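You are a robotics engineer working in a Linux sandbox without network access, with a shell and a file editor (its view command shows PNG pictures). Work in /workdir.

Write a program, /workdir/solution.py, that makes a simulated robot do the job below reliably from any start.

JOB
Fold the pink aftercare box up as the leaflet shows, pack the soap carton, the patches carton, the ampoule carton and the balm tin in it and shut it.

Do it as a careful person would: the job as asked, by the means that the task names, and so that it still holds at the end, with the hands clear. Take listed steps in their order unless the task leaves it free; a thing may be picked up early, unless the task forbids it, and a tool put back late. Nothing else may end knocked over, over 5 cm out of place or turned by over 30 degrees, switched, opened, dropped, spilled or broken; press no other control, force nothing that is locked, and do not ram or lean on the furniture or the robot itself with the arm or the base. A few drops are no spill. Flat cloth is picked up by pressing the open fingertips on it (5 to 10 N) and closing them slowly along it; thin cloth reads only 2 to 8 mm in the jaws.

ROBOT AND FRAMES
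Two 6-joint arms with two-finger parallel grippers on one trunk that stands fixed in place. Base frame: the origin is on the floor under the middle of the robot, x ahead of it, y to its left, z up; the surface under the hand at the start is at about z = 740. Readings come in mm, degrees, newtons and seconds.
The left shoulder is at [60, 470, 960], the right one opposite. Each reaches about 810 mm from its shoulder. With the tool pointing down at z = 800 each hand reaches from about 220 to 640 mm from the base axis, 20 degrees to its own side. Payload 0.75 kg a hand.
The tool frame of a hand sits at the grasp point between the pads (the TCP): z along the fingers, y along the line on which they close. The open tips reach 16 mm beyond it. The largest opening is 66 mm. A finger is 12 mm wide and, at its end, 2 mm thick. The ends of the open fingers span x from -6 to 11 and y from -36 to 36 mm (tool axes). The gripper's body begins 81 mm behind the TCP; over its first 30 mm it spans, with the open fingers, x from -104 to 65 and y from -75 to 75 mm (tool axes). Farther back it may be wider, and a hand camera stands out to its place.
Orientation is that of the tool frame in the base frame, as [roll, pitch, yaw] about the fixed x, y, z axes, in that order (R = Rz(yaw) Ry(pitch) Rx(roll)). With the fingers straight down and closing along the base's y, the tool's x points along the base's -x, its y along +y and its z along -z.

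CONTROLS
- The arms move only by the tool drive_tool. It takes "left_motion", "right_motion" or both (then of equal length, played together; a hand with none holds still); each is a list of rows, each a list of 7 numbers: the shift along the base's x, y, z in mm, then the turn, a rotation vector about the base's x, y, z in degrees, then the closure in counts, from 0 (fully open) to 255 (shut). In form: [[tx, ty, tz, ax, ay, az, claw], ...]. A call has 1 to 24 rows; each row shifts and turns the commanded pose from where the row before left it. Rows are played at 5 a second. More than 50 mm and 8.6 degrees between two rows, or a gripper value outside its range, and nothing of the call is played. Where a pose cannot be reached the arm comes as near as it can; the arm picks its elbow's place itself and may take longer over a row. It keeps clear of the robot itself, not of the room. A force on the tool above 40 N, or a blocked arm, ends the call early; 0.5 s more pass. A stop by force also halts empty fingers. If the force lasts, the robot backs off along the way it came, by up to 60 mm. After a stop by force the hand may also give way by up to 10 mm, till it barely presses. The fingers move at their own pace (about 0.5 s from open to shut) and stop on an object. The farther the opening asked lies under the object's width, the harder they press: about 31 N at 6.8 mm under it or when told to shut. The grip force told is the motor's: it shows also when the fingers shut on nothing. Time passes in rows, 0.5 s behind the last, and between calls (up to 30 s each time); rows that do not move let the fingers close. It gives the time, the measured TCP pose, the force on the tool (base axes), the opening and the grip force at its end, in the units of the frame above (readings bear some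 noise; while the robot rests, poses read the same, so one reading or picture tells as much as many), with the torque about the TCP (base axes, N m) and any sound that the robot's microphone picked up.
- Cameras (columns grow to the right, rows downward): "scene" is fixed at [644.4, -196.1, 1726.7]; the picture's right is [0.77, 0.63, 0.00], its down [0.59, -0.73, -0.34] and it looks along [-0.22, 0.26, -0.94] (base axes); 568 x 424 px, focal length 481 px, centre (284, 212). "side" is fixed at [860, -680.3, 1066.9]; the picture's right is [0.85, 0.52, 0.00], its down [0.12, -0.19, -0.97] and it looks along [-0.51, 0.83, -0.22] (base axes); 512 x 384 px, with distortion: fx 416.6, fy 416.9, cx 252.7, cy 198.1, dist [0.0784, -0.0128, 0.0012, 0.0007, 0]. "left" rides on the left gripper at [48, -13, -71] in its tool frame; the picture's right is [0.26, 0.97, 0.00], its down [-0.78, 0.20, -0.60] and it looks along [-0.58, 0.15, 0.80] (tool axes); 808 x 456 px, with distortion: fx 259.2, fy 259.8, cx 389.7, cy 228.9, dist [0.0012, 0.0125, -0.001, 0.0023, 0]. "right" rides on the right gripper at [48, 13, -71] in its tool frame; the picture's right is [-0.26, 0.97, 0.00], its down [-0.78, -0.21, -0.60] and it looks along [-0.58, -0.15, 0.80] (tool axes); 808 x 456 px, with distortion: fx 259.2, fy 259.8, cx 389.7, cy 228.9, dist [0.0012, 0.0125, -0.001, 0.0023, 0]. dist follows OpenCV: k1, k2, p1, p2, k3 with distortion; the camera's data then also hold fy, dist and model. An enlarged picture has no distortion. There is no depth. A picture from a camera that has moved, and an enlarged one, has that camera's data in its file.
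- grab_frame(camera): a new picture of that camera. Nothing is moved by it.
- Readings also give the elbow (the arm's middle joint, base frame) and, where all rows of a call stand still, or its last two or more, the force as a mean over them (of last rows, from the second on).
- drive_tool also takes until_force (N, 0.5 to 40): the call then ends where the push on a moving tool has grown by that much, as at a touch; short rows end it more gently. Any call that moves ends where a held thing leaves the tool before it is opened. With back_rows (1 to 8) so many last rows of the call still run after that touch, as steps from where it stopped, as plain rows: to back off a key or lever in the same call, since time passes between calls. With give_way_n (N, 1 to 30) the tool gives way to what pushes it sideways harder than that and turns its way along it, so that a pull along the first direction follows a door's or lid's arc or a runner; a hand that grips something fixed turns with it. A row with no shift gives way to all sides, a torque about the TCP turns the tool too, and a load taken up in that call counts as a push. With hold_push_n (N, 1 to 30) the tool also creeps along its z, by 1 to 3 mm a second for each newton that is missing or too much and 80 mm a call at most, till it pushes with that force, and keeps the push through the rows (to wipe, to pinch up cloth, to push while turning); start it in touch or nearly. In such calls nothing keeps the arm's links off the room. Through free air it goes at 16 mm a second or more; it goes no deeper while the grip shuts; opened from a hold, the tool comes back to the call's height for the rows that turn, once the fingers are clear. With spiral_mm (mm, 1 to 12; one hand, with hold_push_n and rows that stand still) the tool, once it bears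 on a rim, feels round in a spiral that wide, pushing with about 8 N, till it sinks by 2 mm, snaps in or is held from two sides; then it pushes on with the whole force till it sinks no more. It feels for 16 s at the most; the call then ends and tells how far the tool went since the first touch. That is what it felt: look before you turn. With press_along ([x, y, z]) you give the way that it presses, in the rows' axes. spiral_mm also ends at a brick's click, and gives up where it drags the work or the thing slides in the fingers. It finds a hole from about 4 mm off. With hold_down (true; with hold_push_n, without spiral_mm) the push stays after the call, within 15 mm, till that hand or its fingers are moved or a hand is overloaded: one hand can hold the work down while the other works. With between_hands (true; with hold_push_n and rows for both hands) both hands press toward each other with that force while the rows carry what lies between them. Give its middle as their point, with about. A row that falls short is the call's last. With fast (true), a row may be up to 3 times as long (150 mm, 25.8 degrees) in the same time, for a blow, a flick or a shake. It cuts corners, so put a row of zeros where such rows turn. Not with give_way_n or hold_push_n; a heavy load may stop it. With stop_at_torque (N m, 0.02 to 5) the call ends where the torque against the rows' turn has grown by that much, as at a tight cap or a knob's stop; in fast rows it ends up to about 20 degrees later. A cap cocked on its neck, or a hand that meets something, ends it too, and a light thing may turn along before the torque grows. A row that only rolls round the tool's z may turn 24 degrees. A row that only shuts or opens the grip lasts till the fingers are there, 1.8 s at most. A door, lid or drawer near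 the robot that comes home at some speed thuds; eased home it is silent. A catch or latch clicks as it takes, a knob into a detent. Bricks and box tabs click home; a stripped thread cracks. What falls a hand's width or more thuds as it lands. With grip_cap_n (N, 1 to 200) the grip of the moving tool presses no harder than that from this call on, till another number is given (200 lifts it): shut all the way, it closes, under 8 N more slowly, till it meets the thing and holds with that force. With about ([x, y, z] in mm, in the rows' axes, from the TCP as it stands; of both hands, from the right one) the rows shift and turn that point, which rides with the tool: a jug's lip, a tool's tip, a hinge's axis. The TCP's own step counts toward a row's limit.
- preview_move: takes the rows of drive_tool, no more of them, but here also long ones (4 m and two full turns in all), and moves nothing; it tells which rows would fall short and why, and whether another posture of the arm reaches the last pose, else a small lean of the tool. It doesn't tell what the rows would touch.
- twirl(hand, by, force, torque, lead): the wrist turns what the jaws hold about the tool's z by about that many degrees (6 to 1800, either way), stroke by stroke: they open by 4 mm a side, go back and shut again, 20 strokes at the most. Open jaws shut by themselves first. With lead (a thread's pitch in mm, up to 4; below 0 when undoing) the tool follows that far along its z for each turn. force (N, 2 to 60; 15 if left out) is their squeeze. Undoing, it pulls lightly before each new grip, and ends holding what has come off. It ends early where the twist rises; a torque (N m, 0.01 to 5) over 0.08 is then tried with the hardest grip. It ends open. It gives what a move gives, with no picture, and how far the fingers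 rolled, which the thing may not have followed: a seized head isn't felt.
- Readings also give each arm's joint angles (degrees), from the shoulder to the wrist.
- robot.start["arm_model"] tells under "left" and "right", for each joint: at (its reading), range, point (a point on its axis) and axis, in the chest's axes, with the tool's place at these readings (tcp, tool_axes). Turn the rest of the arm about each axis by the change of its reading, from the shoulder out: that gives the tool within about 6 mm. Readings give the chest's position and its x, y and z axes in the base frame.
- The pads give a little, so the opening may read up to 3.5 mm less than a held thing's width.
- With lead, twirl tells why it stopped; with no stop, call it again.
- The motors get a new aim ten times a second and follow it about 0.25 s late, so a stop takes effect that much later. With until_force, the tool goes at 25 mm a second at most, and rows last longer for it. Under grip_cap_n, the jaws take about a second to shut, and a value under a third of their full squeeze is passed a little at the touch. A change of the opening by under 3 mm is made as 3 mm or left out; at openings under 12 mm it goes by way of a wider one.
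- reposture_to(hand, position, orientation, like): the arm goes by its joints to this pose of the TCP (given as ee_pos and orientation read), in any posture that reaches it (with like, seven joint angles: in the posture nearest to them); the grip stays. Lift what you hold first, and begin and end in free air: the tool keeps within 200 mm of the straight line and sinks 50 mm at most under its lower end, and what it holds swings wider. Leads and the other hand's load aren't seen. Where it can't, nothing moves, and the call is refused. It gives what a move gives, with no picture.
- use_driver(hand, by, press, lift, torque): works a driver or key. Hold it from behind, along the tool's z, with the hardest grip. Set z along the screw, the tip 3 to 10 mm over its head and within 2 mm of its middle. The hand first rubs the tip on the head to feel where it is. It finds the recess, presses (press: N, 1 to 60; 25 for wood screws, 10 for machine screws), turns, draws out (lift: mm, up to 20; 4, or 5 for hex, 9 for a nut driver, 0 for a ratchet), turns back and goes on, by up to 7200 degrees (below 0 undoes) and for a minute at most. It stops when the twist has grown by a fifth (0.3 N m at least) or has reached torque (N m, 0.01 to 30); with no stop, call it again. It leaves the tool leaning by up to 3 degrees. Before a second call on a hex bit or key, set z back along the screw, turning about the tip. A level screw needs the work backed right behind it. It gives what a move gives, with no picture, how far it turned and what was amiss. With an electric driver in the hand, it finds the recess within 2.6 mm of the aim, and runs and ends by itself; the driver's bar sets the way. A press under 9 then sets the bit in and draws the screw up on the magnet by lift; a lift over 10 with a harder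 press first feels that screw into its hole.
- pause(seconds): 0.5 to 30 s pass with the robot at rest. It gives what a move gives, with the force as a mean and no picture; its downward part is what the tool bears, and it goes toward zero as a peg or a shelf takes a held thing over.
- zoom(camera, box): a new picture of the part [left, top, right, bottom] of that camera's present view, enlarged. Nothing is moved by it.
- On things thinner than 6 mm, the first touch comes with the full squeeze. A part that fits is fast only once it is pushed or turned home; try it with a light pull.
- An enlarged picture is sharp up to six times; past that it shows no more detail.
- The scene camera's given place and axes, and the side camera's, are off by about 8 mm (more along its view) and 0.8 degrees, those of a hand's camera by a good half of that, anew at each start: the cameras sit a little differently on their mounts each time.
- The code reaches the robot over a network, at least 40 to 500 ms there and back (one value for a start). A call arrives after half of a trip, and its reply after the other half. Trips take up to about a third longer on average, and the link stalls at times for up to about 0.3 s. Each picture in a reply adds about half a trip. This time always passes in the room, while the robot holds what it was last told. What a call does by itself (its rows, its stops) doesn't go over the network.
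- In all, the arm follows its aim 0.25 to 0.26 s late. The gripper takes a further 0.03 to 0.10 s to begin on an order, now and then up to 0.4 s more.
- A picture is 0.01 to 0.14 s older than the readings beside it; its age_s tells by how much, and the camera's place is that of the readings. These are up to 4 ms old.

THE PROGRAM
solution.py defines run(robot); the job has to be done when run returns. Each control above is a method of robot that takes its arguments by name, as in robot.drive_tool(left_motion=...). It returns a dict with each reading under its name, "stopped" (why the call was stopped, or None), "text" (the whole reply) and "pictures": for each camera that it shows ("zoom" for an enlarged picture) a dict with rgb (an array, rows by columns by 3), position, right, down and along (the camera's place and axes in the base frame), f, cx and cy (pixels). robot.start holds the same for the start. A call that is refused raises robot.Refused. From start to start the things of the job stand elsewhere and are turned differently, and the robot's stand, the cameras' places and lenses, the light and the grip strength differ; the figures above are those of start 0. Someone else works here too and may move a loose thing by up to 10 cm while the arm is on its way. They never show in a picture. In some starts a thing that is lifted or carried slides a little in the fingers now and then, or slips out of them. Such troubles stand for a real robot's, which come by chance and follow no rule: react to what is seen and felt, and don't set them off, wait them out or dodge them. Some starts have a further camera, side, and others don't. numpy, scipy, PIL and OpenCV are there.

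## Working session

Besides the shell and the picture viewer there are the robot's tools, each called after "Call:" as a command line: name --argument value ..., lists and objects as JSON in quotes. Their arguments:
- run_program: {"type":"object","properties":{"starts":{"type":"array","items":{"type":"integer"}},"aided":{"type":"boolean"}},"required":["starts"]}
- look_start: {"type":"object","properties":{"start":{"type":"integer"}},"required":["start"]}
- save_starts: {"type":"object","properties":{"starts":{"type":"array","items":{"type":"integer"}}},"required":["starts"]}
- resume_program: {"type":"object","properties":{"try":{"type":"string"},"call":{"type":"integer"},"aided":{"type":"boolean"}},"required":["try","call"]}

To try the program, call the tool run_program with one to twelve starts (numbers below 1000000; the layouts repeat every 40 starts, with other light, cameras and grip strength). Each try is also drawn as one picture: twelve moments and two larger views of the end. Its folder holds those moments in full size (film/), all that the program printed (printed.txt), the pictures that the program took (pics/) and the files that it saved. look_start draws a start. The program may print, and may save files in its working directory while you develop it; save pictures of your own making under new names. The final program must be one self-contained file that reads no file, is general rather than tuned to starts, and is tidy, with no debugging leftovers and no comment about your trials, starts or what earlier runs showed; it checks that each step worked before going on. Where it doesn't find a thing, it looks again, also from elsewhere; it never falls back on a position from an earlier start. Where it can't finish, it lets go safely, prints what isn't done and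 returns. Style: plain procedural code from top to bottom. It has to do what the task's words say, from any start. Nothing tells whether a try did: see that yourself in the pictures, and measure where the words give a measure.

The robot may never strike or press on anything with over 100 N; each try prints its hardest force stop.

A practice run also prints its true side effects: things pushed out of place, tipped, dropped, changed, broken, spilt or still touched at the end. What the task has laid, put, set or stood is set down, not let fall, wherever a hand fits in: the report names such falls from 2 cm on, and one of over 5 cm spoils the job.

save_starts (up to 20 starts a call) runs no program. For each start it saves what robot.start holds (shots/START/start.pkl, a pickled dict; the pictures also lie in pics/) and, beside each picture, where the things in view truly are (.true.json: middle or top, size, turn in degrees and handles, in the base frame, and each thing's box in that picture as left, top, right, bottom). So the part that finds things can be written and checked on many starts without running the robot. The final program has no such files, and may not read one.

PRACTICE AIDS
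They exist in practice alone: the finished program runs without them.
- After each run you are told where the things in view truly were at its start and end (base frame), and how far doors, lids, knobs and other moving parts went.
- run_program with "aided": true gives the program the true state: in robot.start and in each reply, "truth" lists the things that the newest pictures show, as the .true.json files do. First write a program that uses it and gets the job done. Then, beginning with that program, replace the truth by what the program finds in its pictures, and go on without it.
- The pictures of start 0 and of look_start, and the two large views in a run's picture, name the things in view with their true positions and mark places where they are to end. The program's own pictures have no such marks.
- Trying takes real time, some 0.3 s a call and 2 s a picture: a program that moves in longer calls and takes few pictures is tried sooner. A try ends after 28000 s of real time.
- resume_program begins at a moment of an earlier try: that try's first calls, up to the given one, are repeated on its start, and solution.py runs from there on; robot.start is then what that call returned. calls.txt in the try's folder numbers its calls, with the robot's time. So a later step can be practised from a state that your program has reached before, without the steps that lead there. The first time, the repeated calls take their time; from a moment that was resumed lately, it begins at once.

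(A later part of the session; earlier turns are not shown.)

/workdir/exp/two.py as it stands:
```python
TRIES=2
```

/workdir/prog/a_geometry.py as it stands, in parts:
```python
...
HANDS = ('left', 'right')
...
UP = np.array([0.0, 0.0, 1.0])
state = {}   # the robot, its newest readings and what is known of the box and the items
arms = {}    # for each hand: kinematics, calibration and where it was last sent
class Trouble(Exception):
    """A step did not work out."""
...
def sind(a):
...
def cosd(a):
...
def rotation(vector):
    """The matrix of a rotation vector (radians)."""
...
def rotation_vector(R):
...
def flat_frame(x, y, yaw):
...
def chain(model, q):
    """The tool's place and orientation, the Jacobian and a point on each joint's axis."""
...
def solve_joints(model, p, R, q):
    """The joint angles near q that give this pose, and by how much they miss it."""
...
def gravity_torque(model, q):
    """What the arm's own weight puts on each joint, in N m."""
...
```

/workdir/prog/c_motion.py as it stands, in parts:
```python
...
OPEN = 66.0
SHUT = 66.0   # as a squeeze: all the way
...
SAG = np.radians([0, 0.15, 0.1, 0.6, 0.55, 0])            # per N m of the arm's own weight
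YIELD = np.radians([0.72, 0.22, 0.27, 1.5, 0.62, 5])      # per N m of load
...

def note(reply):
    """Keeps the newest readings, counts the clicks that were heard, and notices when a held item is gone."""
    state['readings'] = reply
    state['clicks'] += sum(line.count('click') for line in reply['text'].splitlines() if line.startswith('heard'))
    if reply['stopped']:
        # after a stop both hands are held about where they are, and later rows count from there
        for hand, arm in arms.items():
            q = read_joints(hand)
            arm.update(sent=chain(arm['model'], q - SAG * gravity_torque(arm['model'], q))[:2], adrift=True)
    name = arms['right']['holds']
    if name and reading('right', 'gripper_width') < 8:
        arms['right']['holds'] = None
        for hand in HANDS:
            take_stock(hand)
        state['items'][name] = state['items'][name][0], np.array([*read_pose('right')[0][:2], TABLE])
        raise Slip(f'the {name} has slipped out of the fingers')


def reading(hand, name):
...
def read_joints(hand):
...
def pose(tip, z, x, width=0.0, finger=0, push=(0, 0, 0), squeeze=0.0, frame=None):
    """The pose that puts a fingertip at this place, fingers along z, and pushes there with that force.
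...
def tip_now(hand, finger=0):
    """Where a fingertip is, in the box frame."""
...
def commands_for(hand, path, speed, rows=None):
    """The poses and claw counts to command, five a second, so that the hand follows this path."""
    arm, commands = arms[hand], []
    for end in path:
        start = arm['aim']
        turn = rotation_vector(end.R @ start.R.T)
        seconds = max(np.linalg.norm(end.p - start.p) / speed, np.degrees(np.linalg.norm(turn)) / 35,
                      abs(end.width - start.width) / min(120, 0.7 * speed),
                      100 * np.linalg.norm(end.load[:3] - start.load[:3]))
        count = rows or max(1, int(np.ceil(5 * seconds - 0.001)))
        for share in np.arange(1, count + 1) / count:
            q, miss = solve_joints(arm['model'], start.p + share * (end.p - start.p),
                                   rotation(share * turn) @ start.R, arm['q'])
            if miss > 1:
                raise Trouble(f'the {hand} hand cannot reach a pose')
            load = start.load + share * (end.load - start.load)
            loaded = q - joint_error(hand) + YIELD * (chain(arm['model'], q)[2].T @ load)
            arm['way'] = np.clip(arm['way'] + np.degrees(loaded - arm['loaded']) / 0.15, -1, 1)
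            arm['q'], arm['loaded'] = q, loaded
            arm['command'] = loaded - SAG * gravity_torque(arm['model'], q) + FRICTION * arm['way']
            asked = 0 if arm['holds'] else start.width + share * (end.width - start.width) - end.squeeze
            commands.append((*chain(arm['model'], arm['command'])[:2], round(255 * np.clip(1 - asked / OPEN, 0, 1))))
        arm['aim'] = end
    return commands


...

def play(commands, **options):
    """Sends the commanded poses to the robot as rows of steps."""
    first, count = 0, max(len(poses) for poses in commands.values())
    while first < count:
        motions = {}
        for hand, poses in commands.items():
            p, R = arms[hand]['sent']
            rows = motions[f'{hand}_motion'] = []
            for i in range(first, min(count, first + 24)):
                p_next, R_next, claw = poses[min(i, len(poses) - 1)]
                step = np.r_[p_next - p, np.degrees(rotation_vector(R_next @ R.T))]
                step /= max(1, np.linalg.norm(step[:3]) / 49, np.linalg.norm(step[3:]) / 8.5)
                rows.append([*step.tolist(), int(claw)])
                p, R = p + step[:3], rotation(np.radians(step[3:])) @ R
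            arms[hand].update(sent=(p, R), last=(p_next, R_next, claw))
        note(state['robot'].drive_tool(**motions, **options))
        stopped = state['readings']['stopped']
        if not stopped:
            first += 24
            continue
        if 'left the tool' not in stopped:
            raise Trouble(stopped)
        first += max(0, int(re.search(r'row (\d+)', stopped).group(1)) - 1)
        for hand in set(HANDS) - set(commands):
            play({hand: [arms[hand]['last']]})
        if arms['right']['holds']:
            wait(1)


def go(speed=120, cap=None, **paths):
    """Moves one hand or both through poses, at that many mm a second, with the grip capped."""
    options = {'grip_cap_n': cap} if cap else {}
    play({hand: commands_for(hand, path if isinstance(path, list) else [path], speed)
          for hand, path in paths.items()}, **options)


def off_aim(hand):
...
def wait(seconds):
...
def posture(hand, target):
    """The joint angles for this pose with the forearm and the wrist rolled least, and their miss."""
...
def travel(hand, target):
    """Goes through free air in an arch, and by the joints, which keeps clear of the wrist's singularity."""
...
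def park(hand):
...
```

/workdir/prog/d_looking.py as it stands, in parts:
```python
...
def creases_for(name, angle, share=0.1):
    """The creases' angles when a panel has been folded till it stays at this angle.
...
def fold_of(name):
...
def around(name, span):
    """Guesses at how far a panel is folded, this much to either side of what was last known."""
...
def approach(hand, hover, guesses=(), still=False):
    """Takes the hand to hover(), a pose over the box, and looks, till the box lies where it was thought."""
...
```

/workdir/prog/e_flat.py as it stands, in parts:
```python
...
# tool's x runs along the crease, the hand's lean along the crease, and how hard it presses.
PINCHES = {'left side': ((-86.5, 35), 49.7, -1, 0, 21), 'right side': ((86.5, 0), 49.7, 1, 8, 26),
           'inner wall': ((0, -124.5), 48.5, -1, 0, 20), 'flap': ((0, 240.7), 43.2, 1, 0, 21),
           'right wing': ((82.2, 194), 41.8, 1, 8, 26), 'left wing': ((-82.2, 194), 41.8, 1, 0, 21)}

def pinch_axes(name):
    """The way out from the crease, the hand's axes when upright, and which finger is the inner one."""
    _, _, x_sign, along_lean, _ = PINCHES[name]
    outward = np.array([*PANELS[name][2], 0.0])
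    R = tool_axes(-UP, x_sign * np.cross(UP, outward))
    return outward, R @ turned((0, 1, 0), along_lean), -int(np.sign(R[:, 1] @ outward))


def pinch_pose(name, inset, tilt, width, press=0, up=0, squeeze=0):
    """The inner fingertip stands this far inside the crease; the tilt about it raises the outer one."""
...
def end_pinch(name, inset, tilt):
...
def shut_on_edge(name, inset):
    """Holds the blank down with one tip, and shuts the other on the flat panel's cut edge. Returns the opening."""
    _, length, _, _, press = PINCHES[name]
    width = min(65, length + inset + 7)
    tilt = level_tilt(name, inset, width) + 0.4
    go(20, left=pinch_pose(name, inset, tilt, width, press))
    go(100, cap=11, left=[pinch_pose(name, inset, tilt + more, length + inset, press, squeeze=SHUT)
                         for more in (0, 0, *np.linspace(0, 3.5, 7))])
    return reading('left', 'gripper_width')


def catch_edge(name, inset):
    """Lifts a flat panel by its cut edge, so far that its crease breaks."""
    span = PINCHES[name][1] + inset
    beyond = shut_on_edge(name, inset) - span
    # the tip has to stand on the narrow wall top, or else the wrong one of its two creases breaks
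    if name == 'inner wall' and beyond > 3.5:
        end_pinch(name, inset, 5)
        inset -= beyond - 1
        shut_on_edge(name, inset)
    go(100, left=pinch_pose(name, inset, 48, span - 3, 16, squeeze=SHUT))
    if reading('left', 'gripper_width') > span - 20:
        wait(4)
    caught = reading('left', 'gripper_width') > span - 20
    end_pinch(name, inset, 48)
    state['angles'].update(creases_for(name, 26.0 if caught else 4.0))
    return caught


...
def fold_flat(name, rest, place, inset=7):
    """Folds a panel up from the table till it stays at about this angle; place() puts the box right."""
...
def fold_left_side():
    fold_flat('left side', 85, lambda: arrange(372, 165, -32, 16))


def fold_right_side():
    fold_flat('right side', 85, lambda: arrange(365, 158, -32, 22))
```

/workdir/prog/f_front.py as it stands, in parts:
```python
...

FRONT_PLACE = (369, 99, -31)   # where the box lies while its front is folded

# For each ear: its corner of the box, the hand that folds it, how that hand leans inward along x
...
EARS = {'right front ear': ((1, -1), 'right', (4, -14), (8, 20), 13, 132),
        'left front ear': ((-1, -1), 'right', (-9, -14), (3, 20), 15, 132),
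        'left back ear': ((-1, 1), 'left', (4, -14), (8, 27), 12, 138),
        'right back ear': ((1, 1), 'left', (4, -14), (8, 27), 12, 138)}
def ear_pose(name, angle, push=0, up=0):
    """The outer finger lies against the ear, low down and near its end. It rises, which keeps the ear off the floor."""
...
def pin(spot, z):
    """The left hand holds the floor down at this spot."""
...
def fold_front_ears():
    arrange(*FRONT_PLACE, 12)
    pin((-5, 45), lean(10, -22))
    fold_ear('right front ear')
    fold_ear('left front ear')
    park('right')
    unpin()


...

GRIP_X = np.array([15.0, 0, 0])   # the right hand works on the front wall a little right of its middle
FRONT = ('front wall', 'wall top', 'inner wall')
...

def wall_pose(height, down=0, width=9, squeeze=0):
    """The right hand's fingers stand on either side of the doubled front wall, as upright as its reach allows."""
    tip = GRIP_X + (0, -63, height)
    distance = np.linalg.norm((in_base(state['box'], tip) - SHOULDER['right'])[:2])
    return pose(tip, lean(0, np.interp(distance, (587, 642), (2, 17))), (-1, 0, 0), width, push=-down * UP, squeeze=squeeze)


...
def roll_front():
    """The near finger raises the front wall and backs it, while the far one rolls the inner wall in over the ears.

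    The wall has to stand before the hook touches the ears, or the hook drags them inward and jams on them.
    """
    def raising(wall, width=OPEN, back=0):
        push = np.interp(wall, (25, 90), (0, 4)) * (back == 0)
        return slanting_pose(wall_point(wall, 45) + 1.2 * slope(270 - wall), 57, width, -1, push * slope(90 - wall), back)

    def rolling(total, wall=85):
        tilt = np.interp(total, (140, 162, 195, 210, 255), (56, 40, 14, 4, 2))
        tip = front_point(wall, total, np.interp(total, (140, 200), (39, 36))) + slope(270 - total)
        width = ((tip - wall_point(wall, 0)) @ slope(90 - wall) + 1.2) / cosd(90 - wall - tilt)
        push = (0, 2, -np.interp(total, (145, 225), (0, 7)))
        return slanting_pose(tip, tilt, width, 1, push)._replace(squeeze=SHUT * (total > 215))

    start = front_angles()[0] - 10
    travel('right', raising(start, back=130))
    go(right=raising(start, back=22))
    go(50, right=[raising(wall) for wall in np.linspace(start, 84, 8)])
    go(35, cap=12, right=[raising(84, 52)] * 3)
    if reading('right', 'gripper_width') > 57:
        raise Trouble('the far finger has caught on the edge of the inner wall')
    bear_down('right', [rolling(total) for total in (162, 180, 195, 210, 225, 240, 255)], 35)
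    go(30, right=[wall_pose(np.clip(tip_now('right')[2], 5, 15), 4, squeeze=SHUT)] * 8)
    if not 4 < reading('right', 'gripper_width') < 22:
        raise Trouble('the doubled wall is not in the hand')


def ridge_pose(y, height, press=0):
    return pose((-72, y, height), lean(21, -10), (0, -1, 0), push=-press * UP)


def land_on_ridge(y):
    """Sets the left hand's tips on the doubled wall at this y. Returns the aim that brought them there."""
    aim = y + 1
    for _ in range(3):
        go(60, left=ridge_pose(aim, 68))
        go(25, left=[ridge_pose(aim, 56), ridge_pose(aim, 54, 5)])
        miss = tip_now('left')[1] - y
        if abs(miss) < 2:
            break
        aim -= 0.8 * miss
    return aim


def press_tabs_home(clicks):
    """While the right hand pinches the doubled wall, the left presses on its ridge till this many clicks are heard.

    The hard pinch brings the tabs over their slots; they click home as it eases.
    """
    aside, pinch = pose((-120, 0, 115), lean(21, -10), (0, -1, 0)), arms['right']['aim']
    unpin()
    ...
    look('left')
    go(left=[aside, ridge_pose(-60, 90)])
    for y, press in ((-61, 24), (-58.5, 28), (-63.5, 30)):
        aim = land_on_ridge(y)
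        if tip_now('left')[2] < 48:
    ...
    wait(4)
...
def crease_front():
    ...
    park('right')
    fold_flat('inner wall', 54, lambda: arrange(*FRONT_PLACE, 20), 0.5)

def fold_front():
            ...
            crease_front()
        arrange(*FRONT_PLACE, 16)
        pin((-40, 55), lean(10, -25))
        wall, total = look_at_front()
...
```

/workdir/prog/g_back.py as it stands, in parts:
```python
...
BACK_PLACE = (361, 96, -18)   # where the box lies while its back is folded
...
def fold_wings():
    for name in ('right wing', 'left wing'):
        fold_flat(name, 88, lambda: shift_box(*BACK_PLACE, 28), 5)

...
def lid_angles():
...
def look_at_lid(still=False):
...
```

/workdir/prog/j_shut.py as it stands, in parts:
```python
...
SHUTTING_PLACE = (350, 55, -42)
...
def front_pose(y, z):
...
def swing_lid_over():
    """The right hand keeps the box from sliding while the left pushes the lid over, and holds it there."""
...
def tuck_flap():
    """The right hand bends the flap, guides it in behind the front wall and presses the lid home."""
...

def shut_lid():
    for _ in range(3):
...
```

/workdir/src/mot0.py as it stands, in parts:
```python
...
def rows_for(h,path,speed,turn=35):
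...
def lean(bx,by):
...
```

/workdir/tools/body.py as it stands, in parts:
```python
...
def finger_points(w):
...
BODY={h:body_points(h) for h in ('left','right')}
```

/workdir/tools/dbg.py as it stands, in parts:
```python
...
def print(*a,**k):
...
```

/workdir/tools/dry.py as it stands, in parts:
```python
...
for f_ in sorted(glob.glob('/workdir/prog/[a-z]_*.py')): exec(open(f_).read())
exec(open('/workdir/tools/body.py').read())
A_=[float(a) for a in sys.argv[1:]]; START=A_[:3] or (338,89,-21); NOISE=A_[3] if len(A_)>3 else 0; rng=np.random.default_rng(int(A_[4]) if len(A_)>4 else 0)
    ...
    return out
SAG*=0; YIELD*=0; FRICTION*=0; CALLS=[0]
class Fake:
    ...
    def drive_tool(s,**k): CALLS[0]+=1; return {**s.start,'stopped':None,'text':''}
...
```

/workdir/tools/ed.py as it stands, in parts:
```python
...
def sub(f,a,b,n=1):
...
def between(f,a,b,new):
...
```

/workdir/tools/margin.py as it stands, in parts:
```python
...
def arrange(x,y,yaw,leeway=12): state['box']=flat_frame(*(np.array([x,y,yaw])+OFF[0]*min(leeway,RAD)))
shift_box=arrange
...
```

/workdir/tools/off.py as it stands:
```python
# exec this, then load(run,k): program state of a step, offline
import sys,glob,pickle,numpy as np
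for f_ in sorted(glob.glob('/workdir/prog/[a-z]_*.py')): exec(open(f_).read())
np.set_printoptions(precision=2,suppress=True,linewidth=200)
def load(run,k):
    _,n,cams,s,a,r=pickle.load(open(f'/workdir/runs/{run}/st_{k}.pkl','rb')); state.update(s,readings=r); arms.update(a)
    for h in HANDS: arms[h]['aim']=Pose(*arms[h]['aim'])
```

```bash
cd /workdir && cat > /tmp/t.py <<'E'
exec(open('/workdir/tools/off.py').read()); exec(open('/workdir/tools/body.py').read())
from scipy.spatial.distance import cdist
def pts(h,q,w):
    p,R,J,P=chain(arms[h]['model'],q); loc=np.vstack([BODY[h],finger_points(w)]); return loc,loc@R.T+p,np.linspace(P[2],P[4],12)
for s in (20,21,23,25,26,27,28,29,30,31,32):
    load('074_start%d'%s,3); f=open(f'runs/074_start{s}/servo.pkl','rb'); cur={}; W={}
    while 1:
        try: r=pickle.load(f)
        except EOFError: break
        cur[r['hand']]=pts(r['hand'],r['command'],20); a=cur[r['hand']][1]
        d=np.hypot(np.maximum(a[:,0]-190,0),np.maximum(a[:,2]-833,0)).min()
        if d<16: k=(r['fn'],r['hand'][0]+'plat'); W[k]=min(W.get(k,(99,)),(round(d),r['n']))
        if len(cur)==2:
            D=cdist(cur['left'][1],cur['right'][1]); i,j=np.unravel_index(D.argmin(),D.shape); d=min(D.min(),cdist(cur['left'][1],cur['right'][2]).min()-30,cdist(cur['left'][2],cur['right'][1]).min()-30)
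            if d<36: k=(r['fn'],'hands'); W[k]=min(W.get(k,(99,)),(round(d),r['n'])+((str(cur['left'][0][i].round())+str(cur['right'][0][j].round()),) if s==21 else ()))
    print(s,' '.join(f'{k[0][:9]}:{k[1]}={v}' for k,v in W.items()).replace(', ',','))
E
python /tmp/t.py
```

```text
20 level_til:lplat=(1,62) shut_on_e:lplat=(6,63) bend_pane:lplat=(13,74) fold_ear:rplat=(5,226) fold_ear:hands=(11,394) press_tab:hands=(9,373) land_on_r:hands=(18,367) land_on_r:lplat=(11,367) press_tab:lplat=(0,369) travel:hands=(28,409)
21 level_til:lplat=(12,62) shut_on_e:lplat=(12,63) fold_ear:rplat=(1,230) unpin:hands=(34,313,'[ 59. -25. -68.][ 20.  75. -70.]') press_tab:hands=(2,336,'[ 12. -75. -78.][ 59.  25. -81.]') land_on_r:hands=(2,326,'[ 15. -26. -15.][ 59.   1. -81.]') land_on_r:lplat=(11,320) press_tab:lplat=(0,322) let_go:hands=(1,346,'[ -5. -66. -78.][ 40.  17. -75.]') rise:hands=(2,350,'[ 20. -75. -70.][ 59.  17. -81.]') travel:hands=(25,388,'[ 59. -25. -68.][ -65.   35. -200.]') fold_ear:hands=(14,373,'[ 59. -25. -68.][  3.  75. -95.]') set_down:rplat=(7,731)
23 shut_on_e:lplat=(11,78) fold_ear:rplat=(6,269) press_tab:hands=(7,380) land_on_r:hands=(7,384) land_on_r:lplat=(13,392) press_tab:lplat=(0,380) travel:hands=(24,434) fold_ear:hands=(8,419) set_down:rplat=(12,747)
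25 level_til:lplat=(3,63) shut_on_e:lplat=(4,64) bend_pane:lplat=(11,75) fold_ear:rplat=(10,246) press_tab:hands=(8,344) land_on_r:hands=(8,341) land_on_r:lplat=(9,343) press_tab:lplat=(0,345) fold_ear:hands=(11,399) travel:hands=(36,403)
26 level_til:lplat=(12,83) shut_on_e:lplat=(8,84) bend_pane:lplat=(14,98) fold_ear:hands=(1,463) fold_ear:rplat=(14,257) press_tab:hands=(3,422) land_on_r:hands=(5,426) land_on_r:lplat=(12,436) press_tab:lplat=(0,431) travel:hands=(13,478) set_down:rplat=(9,860) swing_lid:rplat=(15,941)
27 fold_ear:rplat=(14,277) press_tab:hands=(14,395) land_on_r:hands=(14,399) land_on_r:lplat=(14,393) press_tab:lplat=(0,395) fold_ear:hands=(10,434) travel:hands=(29,449) level_til:lplat=(0,629) shut_on_e:lplat=(0,631) end_pinch:lplat=(16,636)
28 level_til:lplat=(13,63) shut_on_e:lplat=(9,64) fold_ear:rplat=(6,234) press_tab:hands=(8,338) land_on_r:hands=(8,337) land_on_r:lplat=(11,392) press_tab:lplat=(0,339) fold_ear:hands=(10,433) travel:hands=(34,448)
29 shut_on_e:lplat=(8,85) level_til:lplat=(13,84) fold_ear:hands=(7,413) unpin:hands=(35,379) press_tab:hands=(10,388) land_on_r:hands=(16,386) land_on_r:lplat=(10,386) press_tab:lplat=(0,388) travel:hands=(21,428) set_down:rplat=(8,778)
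30 level_til:lplat=(12,62) fold_ear:rplat=(0,254) fold_ear:hands=(18,383) press_tab:hands=(8,357) land_on_r:hands=(8,356) press_tab:lplat=(1,358)
31 level_til:lplat=(15,73) fold_ear:rplat=(16,236) fold_ear:hands=(8,427) press_tab:hands=(15,346) land_on_r:hands=(15,345) land_on_r:lplat=(15,345) press_tab:lplat=(0,347) travel:hands=(29,442)
32 level_til:lplat=(11,62) shut_on_e:lplat=(12,63) fold_ear:rplat=(10,230) fold_ear:hands=(13,394) press_tab:hands=(9,369) land_on_r:hands=(11,367) land_on_r:lplat=(14,367) press_tab:lplat=(0,369) travel:hands=(31,409) set_down:rplat=(15,749)
```

```bash
cd /workdir && sed -i 's/^SAG\*=0; YIELD\*=0; FRICTION\*=0; CALLS=\[0\]/FRICTION*=0; CALLS=[0]\nif os.environ.get("CMD"): LIM.update(hands=32,plat=20,body=-1,table=-99,fly=-1,lim=3)\nelse: SAG*=0; YIELD*=0/' tools/dry.py && cat > /tmp/t.py <<'E'
exec(open('/workdir/tools/off.py').read()); exec(open('/workdir/tools/body.py').read())
from scipy.spatial.distance import cdist
load('074_start21',3); state['box']=flat_frame(369,97,-30)
def pts(h,P,cmd):
    M=arms[h]['model']; q=solve_joints(M,P.p,P.R,Q[h])[0]
    if cmd: q=q+YIELD*(chain(M,q)[2].T@P.load)-SAG*gravity_torque(M,q)
    p,R=chain(M,q)[:2]; return np.vstack([BODY[h],finger_points(P.width)])@R.T+p
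for gx in (15,27):
  GRIP_X[0]=gx; Pr=wall_pose(12,4); Q={'right':posture('right',Pr)[0],'left':posture('left',ridge_pose(-60,54))[0]}; res=[]
  for x in (-72,-64):
    for lx in (14,21,28):
      for ly in (-10,-20,-28):
        for roll in (-30,0,30):
          P=pose((x,-61,54),lean(lx,ly),(sind(roll),-cosd(roll),0),push=-28*UP); H=[];PL=[]
          for cmd in (0,1):
              a,b=pts('left',P,cmd),pts('right',Pr,cmd); H.append(cdist(a,b).min()); PL.append(np.hypot(np.maximum(a[:,0]-190,0),np.maximum(a[:,2]-833,0)).min())
          res.append((round(min(min(H)-10,min(PL))),x,lx,ly,roll,round(min(H)),round(min(PL))))
  print(gx,[r for r in res if r[1:5]==(-72,21,-10,0)],sorted(res)[::-1][:5],sorted([r for r in res if r[3]==-20 and r[4]==0])[::-1][:3])
E
python /tmp/t.py; CMD=1 python tools/dry.py | cut -c1-330
```

```text
15 [(-2, -72, 21, -10, 0, 8, 0)] [(11, -72, 28, -28, -30, 21, 17), (6, -64, 28, -28, -30, 16, 24), (6, -72, 14, -10, 30, 16, 11), (5, -64, 28, -10, -30, 15, 6), (5, -72, 28, -20, -30, 20, 5)] [(0, -64, 28, -20, 0, 14, 0), (0, -72, 28, -20, 0, 21, 0), (-1, -72, 21, -20, 0, 9, 0)]
27 [(0, -72, 21, -10, 0, 18, 0)] [(17, -72, 28, -28, -30, 30, 17), (13, -64, 28, -28, -30, 23, 24), (12, -64, 28, -20, -30, 23, 12), (11, -72, 14, -10, 30, 24, 11), (11, -72, 14, -20, 30, 26, 11)] [(1, -64, 21, -20, 0, 12, 1), (0, -64, 28, -20, 0, 25, 0), (0, -72, 28, -20, 0, 32, 0)]
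fold the left side up 93 level_tilt<shut_on_edge<catch_edge l plat=16 | shut_on_edge<catch_edge<fold_flat l plat=14
fold the front ears in 175 fold_ear<fold_front_ears r plat=7
roll the front wall in 264 press_tabs_home<fold_front l hands=8 | land_on_ridge<press_tabs_home<fold_front l hands=19 | land_on_ridge<press_tabs_home<fold_front l plat=3 | press_tabs_home<fold_front r hands=9 | press_tabs_home<fold_front l plat=0
fold the back ears in 297 fold_ear<fold_back_ears l hands=14 | travel<approach<fold_ear l hands=30
   move_aside balm tin patches carton 80
   rake patches carton 80
   move_aside balm tin ampoule carton 100
   rake ampoule carton 100
pack the balm tin 608 set_down<put_in_box<pack r plat=19
shut the lid 652 bear_down<tuck_flap<shut_lid r hands=27
calls 652
```

```bash
cd /workdir && sed -i 's/for gx in (15,27)/for gx in (35,)/; s/for x in (-72,-64)/for x in (-64,-56)/; s/for lx in (14,21,28)/for lx in (21,25,28)/; s/for ly in (-10,-20,-28)/for ly in (-20,-24)/; s/for roll in (-30,0,30)/for roll in (-35,-25,-10)/; s/sorted(res)\[::-1\]\[:5\].*/sorted(res)[::-1][:8])/' /tmp/t.py && python /tmp/t.py; cat >> /tmp/t.py <<'E'
state['box']=flat_frame(*BACK_PLACE); Q['left']=posture('left',ear_pose('right back ear',60))[0]
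for gx in (-20,15,35):
  for ln in (2,10,17):
    Pr=pose((gx,-63,15),lean(0,ln),(-1,0,0),9,push=-12*UP); out=[]
    for yl in (27,33):
      for n in ('left back ear','right back ear'):
        EARS[n]=(*EARS[n][:3],(8,yl),*EARS[n][4:])
        out.append(round(min(cdist(pts('left',ear_pose(n,a),c),pts('right',Pr,c)).min() for a in (90,110,138) for c in (0,1))))
    print(gx,ln,out)
E
python /tmp/t.py | tail -9
```

```text
35 [] [(21, -64, 28, -24, -35, 31, 22), (17, -64, 25, -20, -35, 27, 21), (16, -64, 28, -20, -35, 32, 16), (16, -64, 25, -24, -35, 26, 26), (15, -56, 28, -20, -35, 25, 23), (14, -56, 28, -24, -35, 24, 27), (14, -64, 28, -24, -25, 29, 14), (13, -64, 25, -20, -25, 23, 13)]
-20 2 [14, 17, 23, 25]
-20 10 [27, 28, 36, 37]
-20 17 [40, 41, 49, 50]
15 2 [14, 14, 23, 23]
15 10 [27, 26, 36, 36]
15 17 [40, 39, 49, 48]
35 2 [16, 14, 25, 23]
35 10 [29, 27, 38, 36]
35 17 [41, 39, 51, 48]
```

```bash
cd /workdir && python - <<'E'
import pickle
for l in pickle.load(open('runs/079_start28/looks.pkl','rb')): print(l['n'],l['readings']['left_orientation'],l['readings']['left_ee_pos'])
E
grep -rh "out of reach" runs/0[0-5]*/printed.txt runs/0[0-5]*/log.txt 2>/dev/null | awk '{print length($0), $0}' | sort -n | tail -3 | cut -c1-700
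```

```text
121 [178.1, -8.8, 54.7] [525.5, 293.5, 848.9]
134 [-172.7, -9.5, 53.3] [533.2, 290.7, 851.0]
138 [-171.9, -2.0, 159.3] [479.7, 338.1, 890.8]
146 [-171.9, -1.0, 159.3] [451.9, 344.6, 890.1]
151 [-173.2, -9.9, 57.3] [411.5, 130.5, 852.6]
164 [-178.2, -10.0, 58.0] [406.8, 139.0, 846.1]
168 [179.7, -0.5, -121.2] [418.9, 358.4, 848.6]
181 [179.6, -0.5, -120.5] [420.0, 357.8, 849.8]
184 [-179.7, -2.0, 148.6] [463.7, 335.3, 849.3]
195 [-179.8, -2.7, 148.8] [460.7, 333.9, 849.6]
145   TEXT 377 ['right hand out of reach, approached as far as the arm can: row 1 (row 1: joint 2 at its end (1 is at the shoulder); short by 37.0 ']
145   TEXT 519 ['left hand out of reach, approached as far as the arm can: row 9 (row 9: the arm would meet the other arm; short by 3.0 mm and 0.0 ']
145   TEXT 520 ['right hand out of reach, approached as far as the arm can: row 1 (row 1: the arm would meet the other arm; short by 21.0 mm and 2.']
```

```bash
cd /workdir && python - <<'E'
exec(open('tools/ed.py').read())
f='prog/c_motion.py'
between(f,'def note(reply):','    name = arms[\'right\'][\'holds\']','''def note_halt(hand):
    """After a halt the hand is held about where it is, and later rows count from there."""
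    arm, q = arms[hand], read_joints(hand)
    arm.update(sent=chain(arm['model'], q - SAG * gravity_torque(arm['model'], q))[:2], adrift=True)


def note(reply):
    """Keeps the newest readings, counts the clicks that were heard, and notices when a held item is gone."""
    state['readings'] = reply
    state['clicks'] += sum(line.count('click') for line in reply['text'].splitlines() if line.startswith('heard'))
    if reply['stopped']:
        for hand in HANDS:
            note_halt(hand)
''')
sub(f,"""        seconds = max(np.linalg.norm(end.p - start.p) / speed, np.degrees(np.linalg.norm(turn)) / 35,
""","""        # the joints do not all lag alike, so a hand that presses hard has to turn slowly
        spin = 35 if np.linalg.norm(end.load[:3]) < 0.0075 else 15
        seconds = max(np.linalg.norm(end.p - start.p) / speed, np.degrees(np.linalg.norm(turn)) / spin,
""")
between(f,'def play(commands','def go(speed','''def rows_for(hand, poses):
    """The rows of steps through these poses, and where each of them ends."""
    p, R = arms[hand]['sent']
    rows, ends = [], []
    for p_next, R_next, claw in poses:
        step = np.r_[p_next - p, np.degrees(rotation_vector(R_next @ R.T))]
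        step /= max(1, np.linalg.norm(step[:3]) / 49, np.linalg.norm(step[3:]) / 8.5)
        p, R = p + step[:3], rotation(np.radians(step[3:])) @ R
        rows.append([*step.tolist(), int(claw)])
        ends.append((p, R))
    return rows, ends


def play(commands, **options):
    """Sends the commanded poses to the robot. A row that falls short ends a call; after a near miss the rest follow."""
    first, count, missed = 0, max(len(poses) for poses in commands.values()), 0
    while first < count:
        motions, ends, played = {}, {}, min(24, count - first)
        for hand, poses in commands.items():
            part = [poses[min(i, len(poses) - 1)] for i in range(first, first + played)]
            motions[f'{hand}_motion'], ends[hand] = rows_for(hand, part)
            arms[hand]['last'] = part[-1]
        reply = state['robot'].drive_tool(**motions, **options)
        for hand, row, miss in re.findall(r'(left|right) hand out of reach.*?row (\\d+).*?short by (\\d+)', reply['text']):
            arms[hand]['adrift'] = True
            played, missed = min(played, int(row)), missed + max(2, int(miss))
        for hand in commands:
            arms[hand]['sent'] = ends[hand][played - 1]
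        note(reply)
        if missed > 12:
            for hand in commands:
                note_halt(hand)
            raise Trouble('a hand is hindered by the robot itself')
        if reply['stopped']:
            if 'left the tool' not in reply['stopped']:
                raise Trouble(reply['stopped'])
            played = max(0, int(re.search(r'row (\\d+)', reply['stopped']).group(1)) - 1)
            for hand in set(HANDS) - set(commands):
                play({hand: [arms[hand]['last']]})
            if arms['right']['holds']:
                wait(1)
        first += played


''')
f='prog/e_flat.py'
between(f,"PINCHES = {","def pinch_axes","""PINCHES = {'left side': ((-86.5, 35), 49.7, -1, 0, 19), 'right side': ((86.5, 0), 49.7, 1, 9, 22),
           'inner wall': ((0, -124.5), 48.5, -1, 0, 21), 'flap': ((0, 240.7), 43.2, 1, 0, 22),
           'right wing': ((82.2, 194), 41.8, 1, 11, 22), 'left wing': ((-82.2, 194), 41.8, 1, 0, 18)}


""")
sub(f,"go(100, cap=11, left=[pinch_pose(name, inset, tilt + more","go(100, cap=13, left=[pinch_pose(name, inset, tilt + more")
sub(f,"""    go(100, left=pinch_pose(name, inset, 48, span - 3, 16, squeeze=SHUT))
    if reading('left', 'gripper_width') > span - 20:
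        wait(4)
    caught = reading('left', 'gripper_width') > span - 20
    end_pinch(name, inset, 48)
    state['angles'].update(creases_for(name, 26.0 if caught else 4.0))
    return caught
""","""    go(left=[pinch_pose(name, inset, 24, span - 1, PINCHES[name][4], squeeze=SHUT),
             pinch_pose(name, inset, 48, span - 5, 15, squeeze=SHUT)])
    if reading('left', 'gripper_width') > span - 20:
        wait(4)
    caught = reading('left', 'gripper_width') > span - 20
    if not caught:
        go(left=pinch_pose(name, inset, 48, span - 5, up=5, squeeze=SHUT))
    end_pinch(name, inset, 48)
    state['angles'].update(creases_for(name, 26.0 if caught else 4.0))
""")
sub(f,"""    _, length, _, _, press = PINCHES[name]
    angle, felt = fold_of(name), inset
    go(80, left=[pinch_pose(name, inset, 4, OPEN, up=up) for up in (70, 8)])
    go(25, left=[pinch_pose(name, inset, 4, OPEN), pinch_pose(name, inset, 2, OPEN, press)])
""","""    crease, length, _, _, press = PINCHES[name]
    outward, _, inner = pinch_axes(name)
    angle = fold_of(name)
    go(80, left=[pinch_pose(name, inset, 4, OPEN, up=up) for up in (70, 8)])
    aim = inset - 0.8 * np.clip(inset + (tip_now('left', inner)[:2] - crease) @ outward[:2], -6, 6) * -1
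    go(25, left=[pinch_pose(name, aim, 4, OPEN, up=4), pinch_pose(name, aim, 4, OPEN), pinch_pose(name, aim, 2, OPEN, press)])
    inset = felt = (crease - tip_now('left', inner)[:2]) @ outward[:2]
""")
sub(f,"aim = inset - 0.8 * np.clip(inset + (tip_now('left', inner)[:2] - crease) @ outward[:2], -6, 6) * -1","aim = inset + 0.8 * off_aim('left') @ state['box'][0] @ outward")
sub(f,"arrange(372, 165, -32, 16)","arrange(382, 175, -32, 14)")
sub(f,"arrange(365, 158, -32, 22)","arrange(362, 168, -32, 16)")
f='prog/f_front.py'
sub(f,"FRONT_PLACE = (369, 99, -31)   # where the box lies while its front is folded\n","""EARS_PLACE = (383, 114, -30)   # where the box lies while its front ears are folded
FRONT_PLACE = (370, 99, -30)   # and while its front wall is
""")
sub(f,"    arrange(*FRONT_PLACE, 12)\n    pin((-5","    arrange(*EARS_PLACE, 10)\n    pin((-5")
sub(f,"arrange(*FRONT_PLACE, 20), 0.5)","arrange(*EARS_PLACE, 26), 0.5)")
sub(f,"arrange(*FRONT_PLACE, 16)\n        pin((-40, 55)","arrange(*FRONT_PLACE, 12)\n        pin((-22, 55)")
sub(f,"GRIP_X = np.array([15.0, 0, 0])   # the right hand works on the front wall a little right of its middle","GRIP_X = np.array([33.0, 0, 0])   # the right hand works on the front wall to the right of its middle")
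sub(f,"def wall_pose(height, down=0, width=9, squeeze=0):","def wall_pose(height, down=0, width=9, squeeze=0, least=5):")
sub(f,"""    return pose(tip, lean(0, np.interp(distance, (587, 642), (2, 17))), (-1, 0, 0), width, push=-down * UP, squeeze=squeeze)""","""    tilt = max(least, np.interp(distance, (587, 642), (2, 17)))
    return pose(tip, lean(0, tilt), (-1, 0, 0), width, push=-down * UP, squeeze=squeeze)""")
sub(f,"5, 15), 4, squeeze=SHUT)] * 8)","5, 15), 4, squeeze=SHUT, least=2)] * 8)")
sub(f,"return pose((-72, y, height), lean(21, -10), (0, -1, 0), push=-press * UP)","return pose((-67, y, height), lean(24, -20), (-0.5, -0.87, 0), push=-press * UP)")
sub(f,"for y, press in ((-61, 24), (-58.5, 28), (-63.5, 30)):","for y, press in ((-61.5, 24), (-59.5, 27), (-63.5, 28), (-60.5, 28), (-58.5, 28), (-62.5, 28)):")
sub(f,"(8, 27), 12, 138)","(8, 33), 12, 138)",2)
f='prog/g_back.py'
sub(f,"fold_flat(name, 88, lambda: shift_box(*BACK_PLACE, 28), 5)","fold_flat(name, 90, lambda: shift_box(*BACK_PLACE, 18), 5)")
E
cat tools/ed.py; sed -n '/^def note_halt/,/^def reading/p' prog/c_motion.py | tail -14; CMD=1 python tools/dry.py | cut -c1-330;  python tools/margin.py 1,2,3,4,5,6,7,9 28 | grep -v ')  $' | cut -c1-200
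```

```text
import os
def _p(f): return '/workdir/'+f if os.path.exists('/workdir/'+f) else '/workdir/prog/'+f
def sub(f,a,b,n=1):
    f=_p(f); s=open(f).read(); assert s.count(a)>=1,(f,a); open(f,'w').write(s.replace(a,b) if n==0 else s.replace(a,b,n))
def between(f,a,b,new):
    f=_p(f); s=open(f).read(); i=s.index(a); j=s.index(b,i) if b else len(s); open(f,'w').write(s[:i]+new+s[j:])
    state['clicks'] += sum(line.count('click') for line in reply['text'].splitlines() if line.startswith('heard'))
    if reply['stopped']:
        for hand in HANDS:
            note_halt(hand)
    name = arms['right']['holds']
    if name and reading('right', 'gripper_width') < 8:
        arms['right']['holds'] = None
        for hand in HANDS:
            take_stock(hand)
        state['items'][name] = state['items'][name][0], np.array([*read_pose('right')[0][:2], TABLE])
        raise Slip(f'the {name} has slipped out of the fingers')


def reading(hand, name):
roll the front wall in 305 land_on_ridge<press_tabs_home<fold_front l pitch=10 | press_tabs_home<fold_front l pitch=10 | press_tabs_home<fold_front l hands=25 | press_tabs_home<fold_front l plat=16 | press_tabs_home<fold_front r hands=25 | land_on_ridge<press_tabs_home<fold_front l hands=30 | land_on_ridge<press_tabs_home<fold_f
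fold the back ears in 338 fold_ear<fold_back_ears l hands=31
   move_aside balm tin patches carton 80
   rake patches carton 80
   move_aside balm tin ampoule carton 100
   rake ampoule carton 100
pack the balm tin 648 set_down<put_in_box<pack r plat=19
shut the lid 692 bear_down<tuck_flap<shut_lid r hands=27
calls 692
2 (1, 0, 0)  level_tilt l lim1=7
2 (0, -1, 0)  level_tilt l lim1=7
2 (0.7, -0.7, -0.3)  level_tilt l lim1=6 | shut_on_edge l lim1=7
3 (-1, 0, 0)  fold_ear r plat=9
3 (0, 1, 0)  fold_ear r plat=15
3 (0, -1, 0)  fold_ear r plat=15
3 (-0.7, -0.7, -0.3)  fold_ear r plat=8
3 (0, 0, 0)  fold_ear r plat=15
4 (0, -1, 0)  level_tilt l lim1=5 | shut_on_edge l lim1=6
5 (1, 0, 0)  bear_down r lim1=8 | land_on_ridge l pitch=11 | press_tabs_home l pitch=11
5 (-1, 0, 0)  land_on_ridge l pitch=9 | press_tabs_home l pitch=9
5 (0, 1, 0)  bear_down r lim1=6 | roll_front r lim1=8 | land_on_ridge l pitch=10 | press_tabs_home l pitch=10
5 (0, -1, 0)  land_on_ridge l pitch=11 | press_tabs_home l pitch=11
5 (0.7, 0.7, 0.3)  bear_down r lim1=4 | roll_front r lim1=7 | land_on_ridge l pitch=9 | press_tabs_home l pitch=9
5 (-0.7, -0.7, -0.3)  land_on_ridge l pitch=11 | press_tabs_home l pitch=11
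5 (0, 0, 0)  land_on_ridge l pitch=10 | press_tabs_home l pitch=10
```

```bash
cd /workdir && cat > /tmp/t.py <<'E'
exec(open('/workdir/tools/off.py').read()); exec(open('/workdir/tools/body.py').read())
from scipy.spatial.distance import cdist
load('074_start21',3); state['box']=flat_frame(*FRONT_PLACE)
def pts(h,P,cmd):
    M=arms[h]['model']; q=solve_joints(M,P.p,P.R,Q[h])[0]
    if cmd: q=q+YIELD*(chain(M,q)[2].T@P.load)-SAG*gravity_torque(M,q)
    p,R=chain(M,q)[:2]; return np.vstack([BODY[h],finger_points(P.width)])@R.T+p,np.degrees(q[4])
Pr=wall_pose(12,4,least=2); Q={'right':posture('right',Pr)[0],'left':posture('left',pose((-72,-60,54),lean(10,-10),(0,-1,0)))[0]}; res=[]
for x in (-72,-66):
    for lx in (8,14,21):
      for ly in (-4,-10,-16):
        for roll in (-40,0,30,45):
          P=pose((x,-61,54),lean(lx,ly),(sind(roll),-cosd(roll),0),push=-27*UP); H=[];PL=[];PI=[]
          for cmd in (0,1):
              (a,pi),(b,_)=pts('left',P,cmd),pts('right',Pr,cmd); PI.append(abs(pi)); H.append(cdist(a,b).min()); PL.append(np.hypot(np.maximum(a[:,0]-190,0),np.maximum(a[:,2]-833,0)).min())
          res.append((round(min(min(H)-10,min(PL),min(PI))),x,lx,ly,roll,round(min(H)),round(min(PL)),round(min(PI))))
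print([r for r in res if r[1:5]==(-72,21,-10,0)],*sorted(res)[::-1][:8],sep='\n')
E
python /tmp/t.py
```

```text
[(0, -72, 21, -10, 0, 24, 0, 18)]
(18, -72, 14, -16, 45, 29, 18, 24)
(16, -72, 21, -10, -40, 26, 17, 19)
(16, -72, 14, -10, 45, 28, 16, 27)
(15, -72, 21, -16, -40, 27, 21, 15)
(15, -72, 8, -16, 30, 25, 23, 33)
(14, -72, 21, -4, -40, 26, 14, 25)
(13, -66, 14, -10, 45, 23, 15, 28)
(13, -66, 14, -16, 45, 23, 18, 25)
```

```bash
cd /workdir && python - <<'E'
exec(open('tools/ed.py').read())
f='prog/f_front.py'
sub(f,"return pose((-67, y, height), lean(24, -20), (-0.5, -0.87, 0), push=-press * UP)","return pose((-72, y, height), lean(21, -13), (-0.6, -0.8, 0), push=-press * UP)")
between(f,"def land_on_ridge","def press_tabs_home",'''def land_on_ridge(hand, at, y):
    """Sets the shut tips on the doubled wall at this y, by the poses at(). Returns the aim that brought them there."""
    aim = y + 1
    for _ in range(3):
        go(60, **{hand: at(aim, 68)})
        go(25, **{hand: [at(aim, 56), at(aim, 54, 5)]})
        miss = tip_now(hand)[1] - y
        if abs(miss) < 2:
            break
        aim -= 0.8 * miss
    return aim


''')
sub(f,"aim = land_on_ridge(y)","aim = land_on_ridge('left', ridge_pose, y)")
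f='prog/j_shut.py'
between(f,"def shut_lid():",None,'''def settle_front():
    """The right hand presses the doubled front wall down once more, now that the flap leans on it."""
    def at(y, height, press=0):
        return pose((0, y, height), lean(0, -8), (0, -1, 0), push=-press * UP)

    approach('right', lambda: front_pose(-110, 130)._replace(width=OPEN))
    travel('right', at(-62, 100))
    aim = land_on_ridge('right', at, -62)
    go(25, right=at(aim, 54, 22))
    wait(4)
    go(60, right=[at(aim, 56), at(aim, 110)])
    park('right')


def shut_lid():
    for _ in range(3):
        park('left')
        shift_box(*SHUTTING_PLACE, 15)
        approach('right', lambda: front_pose(-110, 130)._replace(width=OPEN), around('flap', 20))
        park('right')
        look_at_lid(still=True)
        if lid_angles()[1] < 130:
            swing_lid_over()
            tuck_flap()
            park('right')
            look_at_lid()
        if lid_angles()[1] > 172:
            park('left')
            settle_front()
            look_at_lid()
        if lid_angles()[1] > 172:
            return park('left')
    raise Trouble('the lid does not stay shut')
''')
E
python tools/build.py from=runs/073_start19/st_15.pkl exp/two.py
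```

```text
from=runs/073_start19/st_15.pkl resume at call 826
```

Call:
resume_program --try "073_start19" --call 826 --aided true

```text
start 19: the program ran to its end; ended at 1721 s after 64 calls; force stops 0; side effects: none; picture: runs/080_start19/film.png
truly, at the start (base frame, mm): pink aftercare box middle [367.0, 133.0, 741.0], turned -46.0 degrees; soap carton middle [457.0, -101.0, 758.0], turned -43.0 degrees; pink aftercare box inside top [368.0, 134.0, 743.0], turned -46.0 degrees; patches carton middle [605.0, -89.0, 757.0], turned -43.0 degrees; ampoule carton middle [533.0, -20.0, 757.0], turned -43.0 degrees; balm tin middle [530.0, -169.0, 757.0], turned -43.0 degrees; pink aftercare box right front ear middle [377.0, -12.0, 741.0], turned to -0.0 degrees (shut 90.0, open 0.0); pink aftercare box left side middle [290.0, 214.0, 741.0], turned to -0.0 degrees (shut 90.0, open 0.0); pink aftercare box front wall middle [300.0, 69.0, 741.0], turned to -0.0 degrees (shut 90.0, open 0.0); pink aftercare box left front ear middle [223.0, 150.0, 741.0], turned to -0.0 degrees (shut 90.0, open 0.0); pink aftercare box wall top middle [279.0, 49.0, 741.0], turned to -0.0 degrees (shut 90.0, open 0.0); pink aftercare box back wall middle [434.0, 196.0, 741.0], turned to -0.0 degrees (shut 90.0, open 0.0); pink aftercare box left back ear middle [357.0, 277.0, 741.0], turned to 0.0 degrees (shut 90.0, open 0.0); pink aftercare box inner wall middle [259.0, 30.0, 741.0], turned to -0.0 degrees (shut 90.0, open 0.0); pink aftercare box right side middle [444.0, 52.0, 741.0], turned to -0.0 degrees (shut 90.0, open 0.0); aftercare board middle [531.0, -95.0, 744.0], turned -43.0 degrees
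truly, at the end (base frame, mm): pink aftercare box middle [343.0, 44.0, 741.0], turned -42.0 degrees; soap carton middle [332.0, 88.0, 753.0], turned -41.0 degrees; pink aftercare box inside top [344.0, 45.0, 743.0], turned -42.0 degrees; patches carton middle [391.0, 40.0, 752.0], turned -40.0 degrees; ampoule carton middle [358.0, 2.0, 752.0], turned -41.0 degrees; balm tin middle [307.0, 53.0, 761.0], turned -33.0 degrees; pink aftercare box left back ear middle [342.0, 130.0, 767.0], turned to 89.5 degrees (shut 90.0, open 0.0); pink aftercare box left lid wing middle [284.0, 102.0, 770.0], turned to 88.0 degrees (shut 90.0, open 0.0); pink aftercare box left side middle [278.0, 101.0, 767.0], turned to 89.7 degrees (shut 90.0, open 0.0); pink aftercare box back wall middle [388.0, 94.0, 767.0], turned to 87.7 degrees (shut 90.0, open 0.0); pink aftercare box lid middle [347.0, 49.0, 790.0], turned to 95.0 degrees (shut 90.0, open 0.0); pink aftercare box right front ear middle [343.0, -42.0, 767.0], turned to 89.6 degrees (shut 90.0, open 0.0); pink aftercare box right back ear middle [428.0, 52.0, 767.0], turned to 89.5 degrees (shut 90.0, open 0.0); pink aftercare box wall top middle [301.0, -4.0, 792.0], turned to 93.9 degrees (shut 90.0, open 0.0); pink aftercare box lid flap middle [306.0, 2.0, 766.0], turned to 83.2 degrees (shut 90.0, open 0.0); pink aftercare box inner wall middle [303.0, -1.0, 767.0], turned to 86.6 degrees (shut 90.0, open 0.0)
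truly, parts that move: pink aftercare box right front ear turns from 90 (shut) to 0 (open) degrees: -0 at the start, -0 to 90 on the way, 89.6 at the end; pink aftercare box left side turns from 90 (shut) to 0 (open) degrees: -0 at the start, -0 to 89.7 on the way, 89.7 at the end; pink aftercare box front wall turns from 90 (shut) to 0 (open) degrees: -0 at the start, -0 to 90.5 on the way, 89.5 at the end; pink aftercare box left front ear turns from 90 (shut) to 0 (open) degrees: -0 at the start, -0 to -0 on the way, -0 at the end; pink aftercare box wall top turns from 90 (shut) to 0 (open) degrees: -0 at the start, -0 to 93.9 on the way, 93.9 at the end; pink aftercare box back wall turns from 90 (shut) to 0 (open) degrees: -0 at the start, -0 to 90.5 on the way, 87.7 at the end; pink aftercare box left back ear turns from 90 (shut) to 0 (open) degrees: 0 at the start, 0 to 90.7 on the way, 89.5 at the end; pink aftercare box inner wall turns from 90 (shut) to 0 (open) degrees: -0 at the start, -0 to 101 on the way, 86.6 at the end
```

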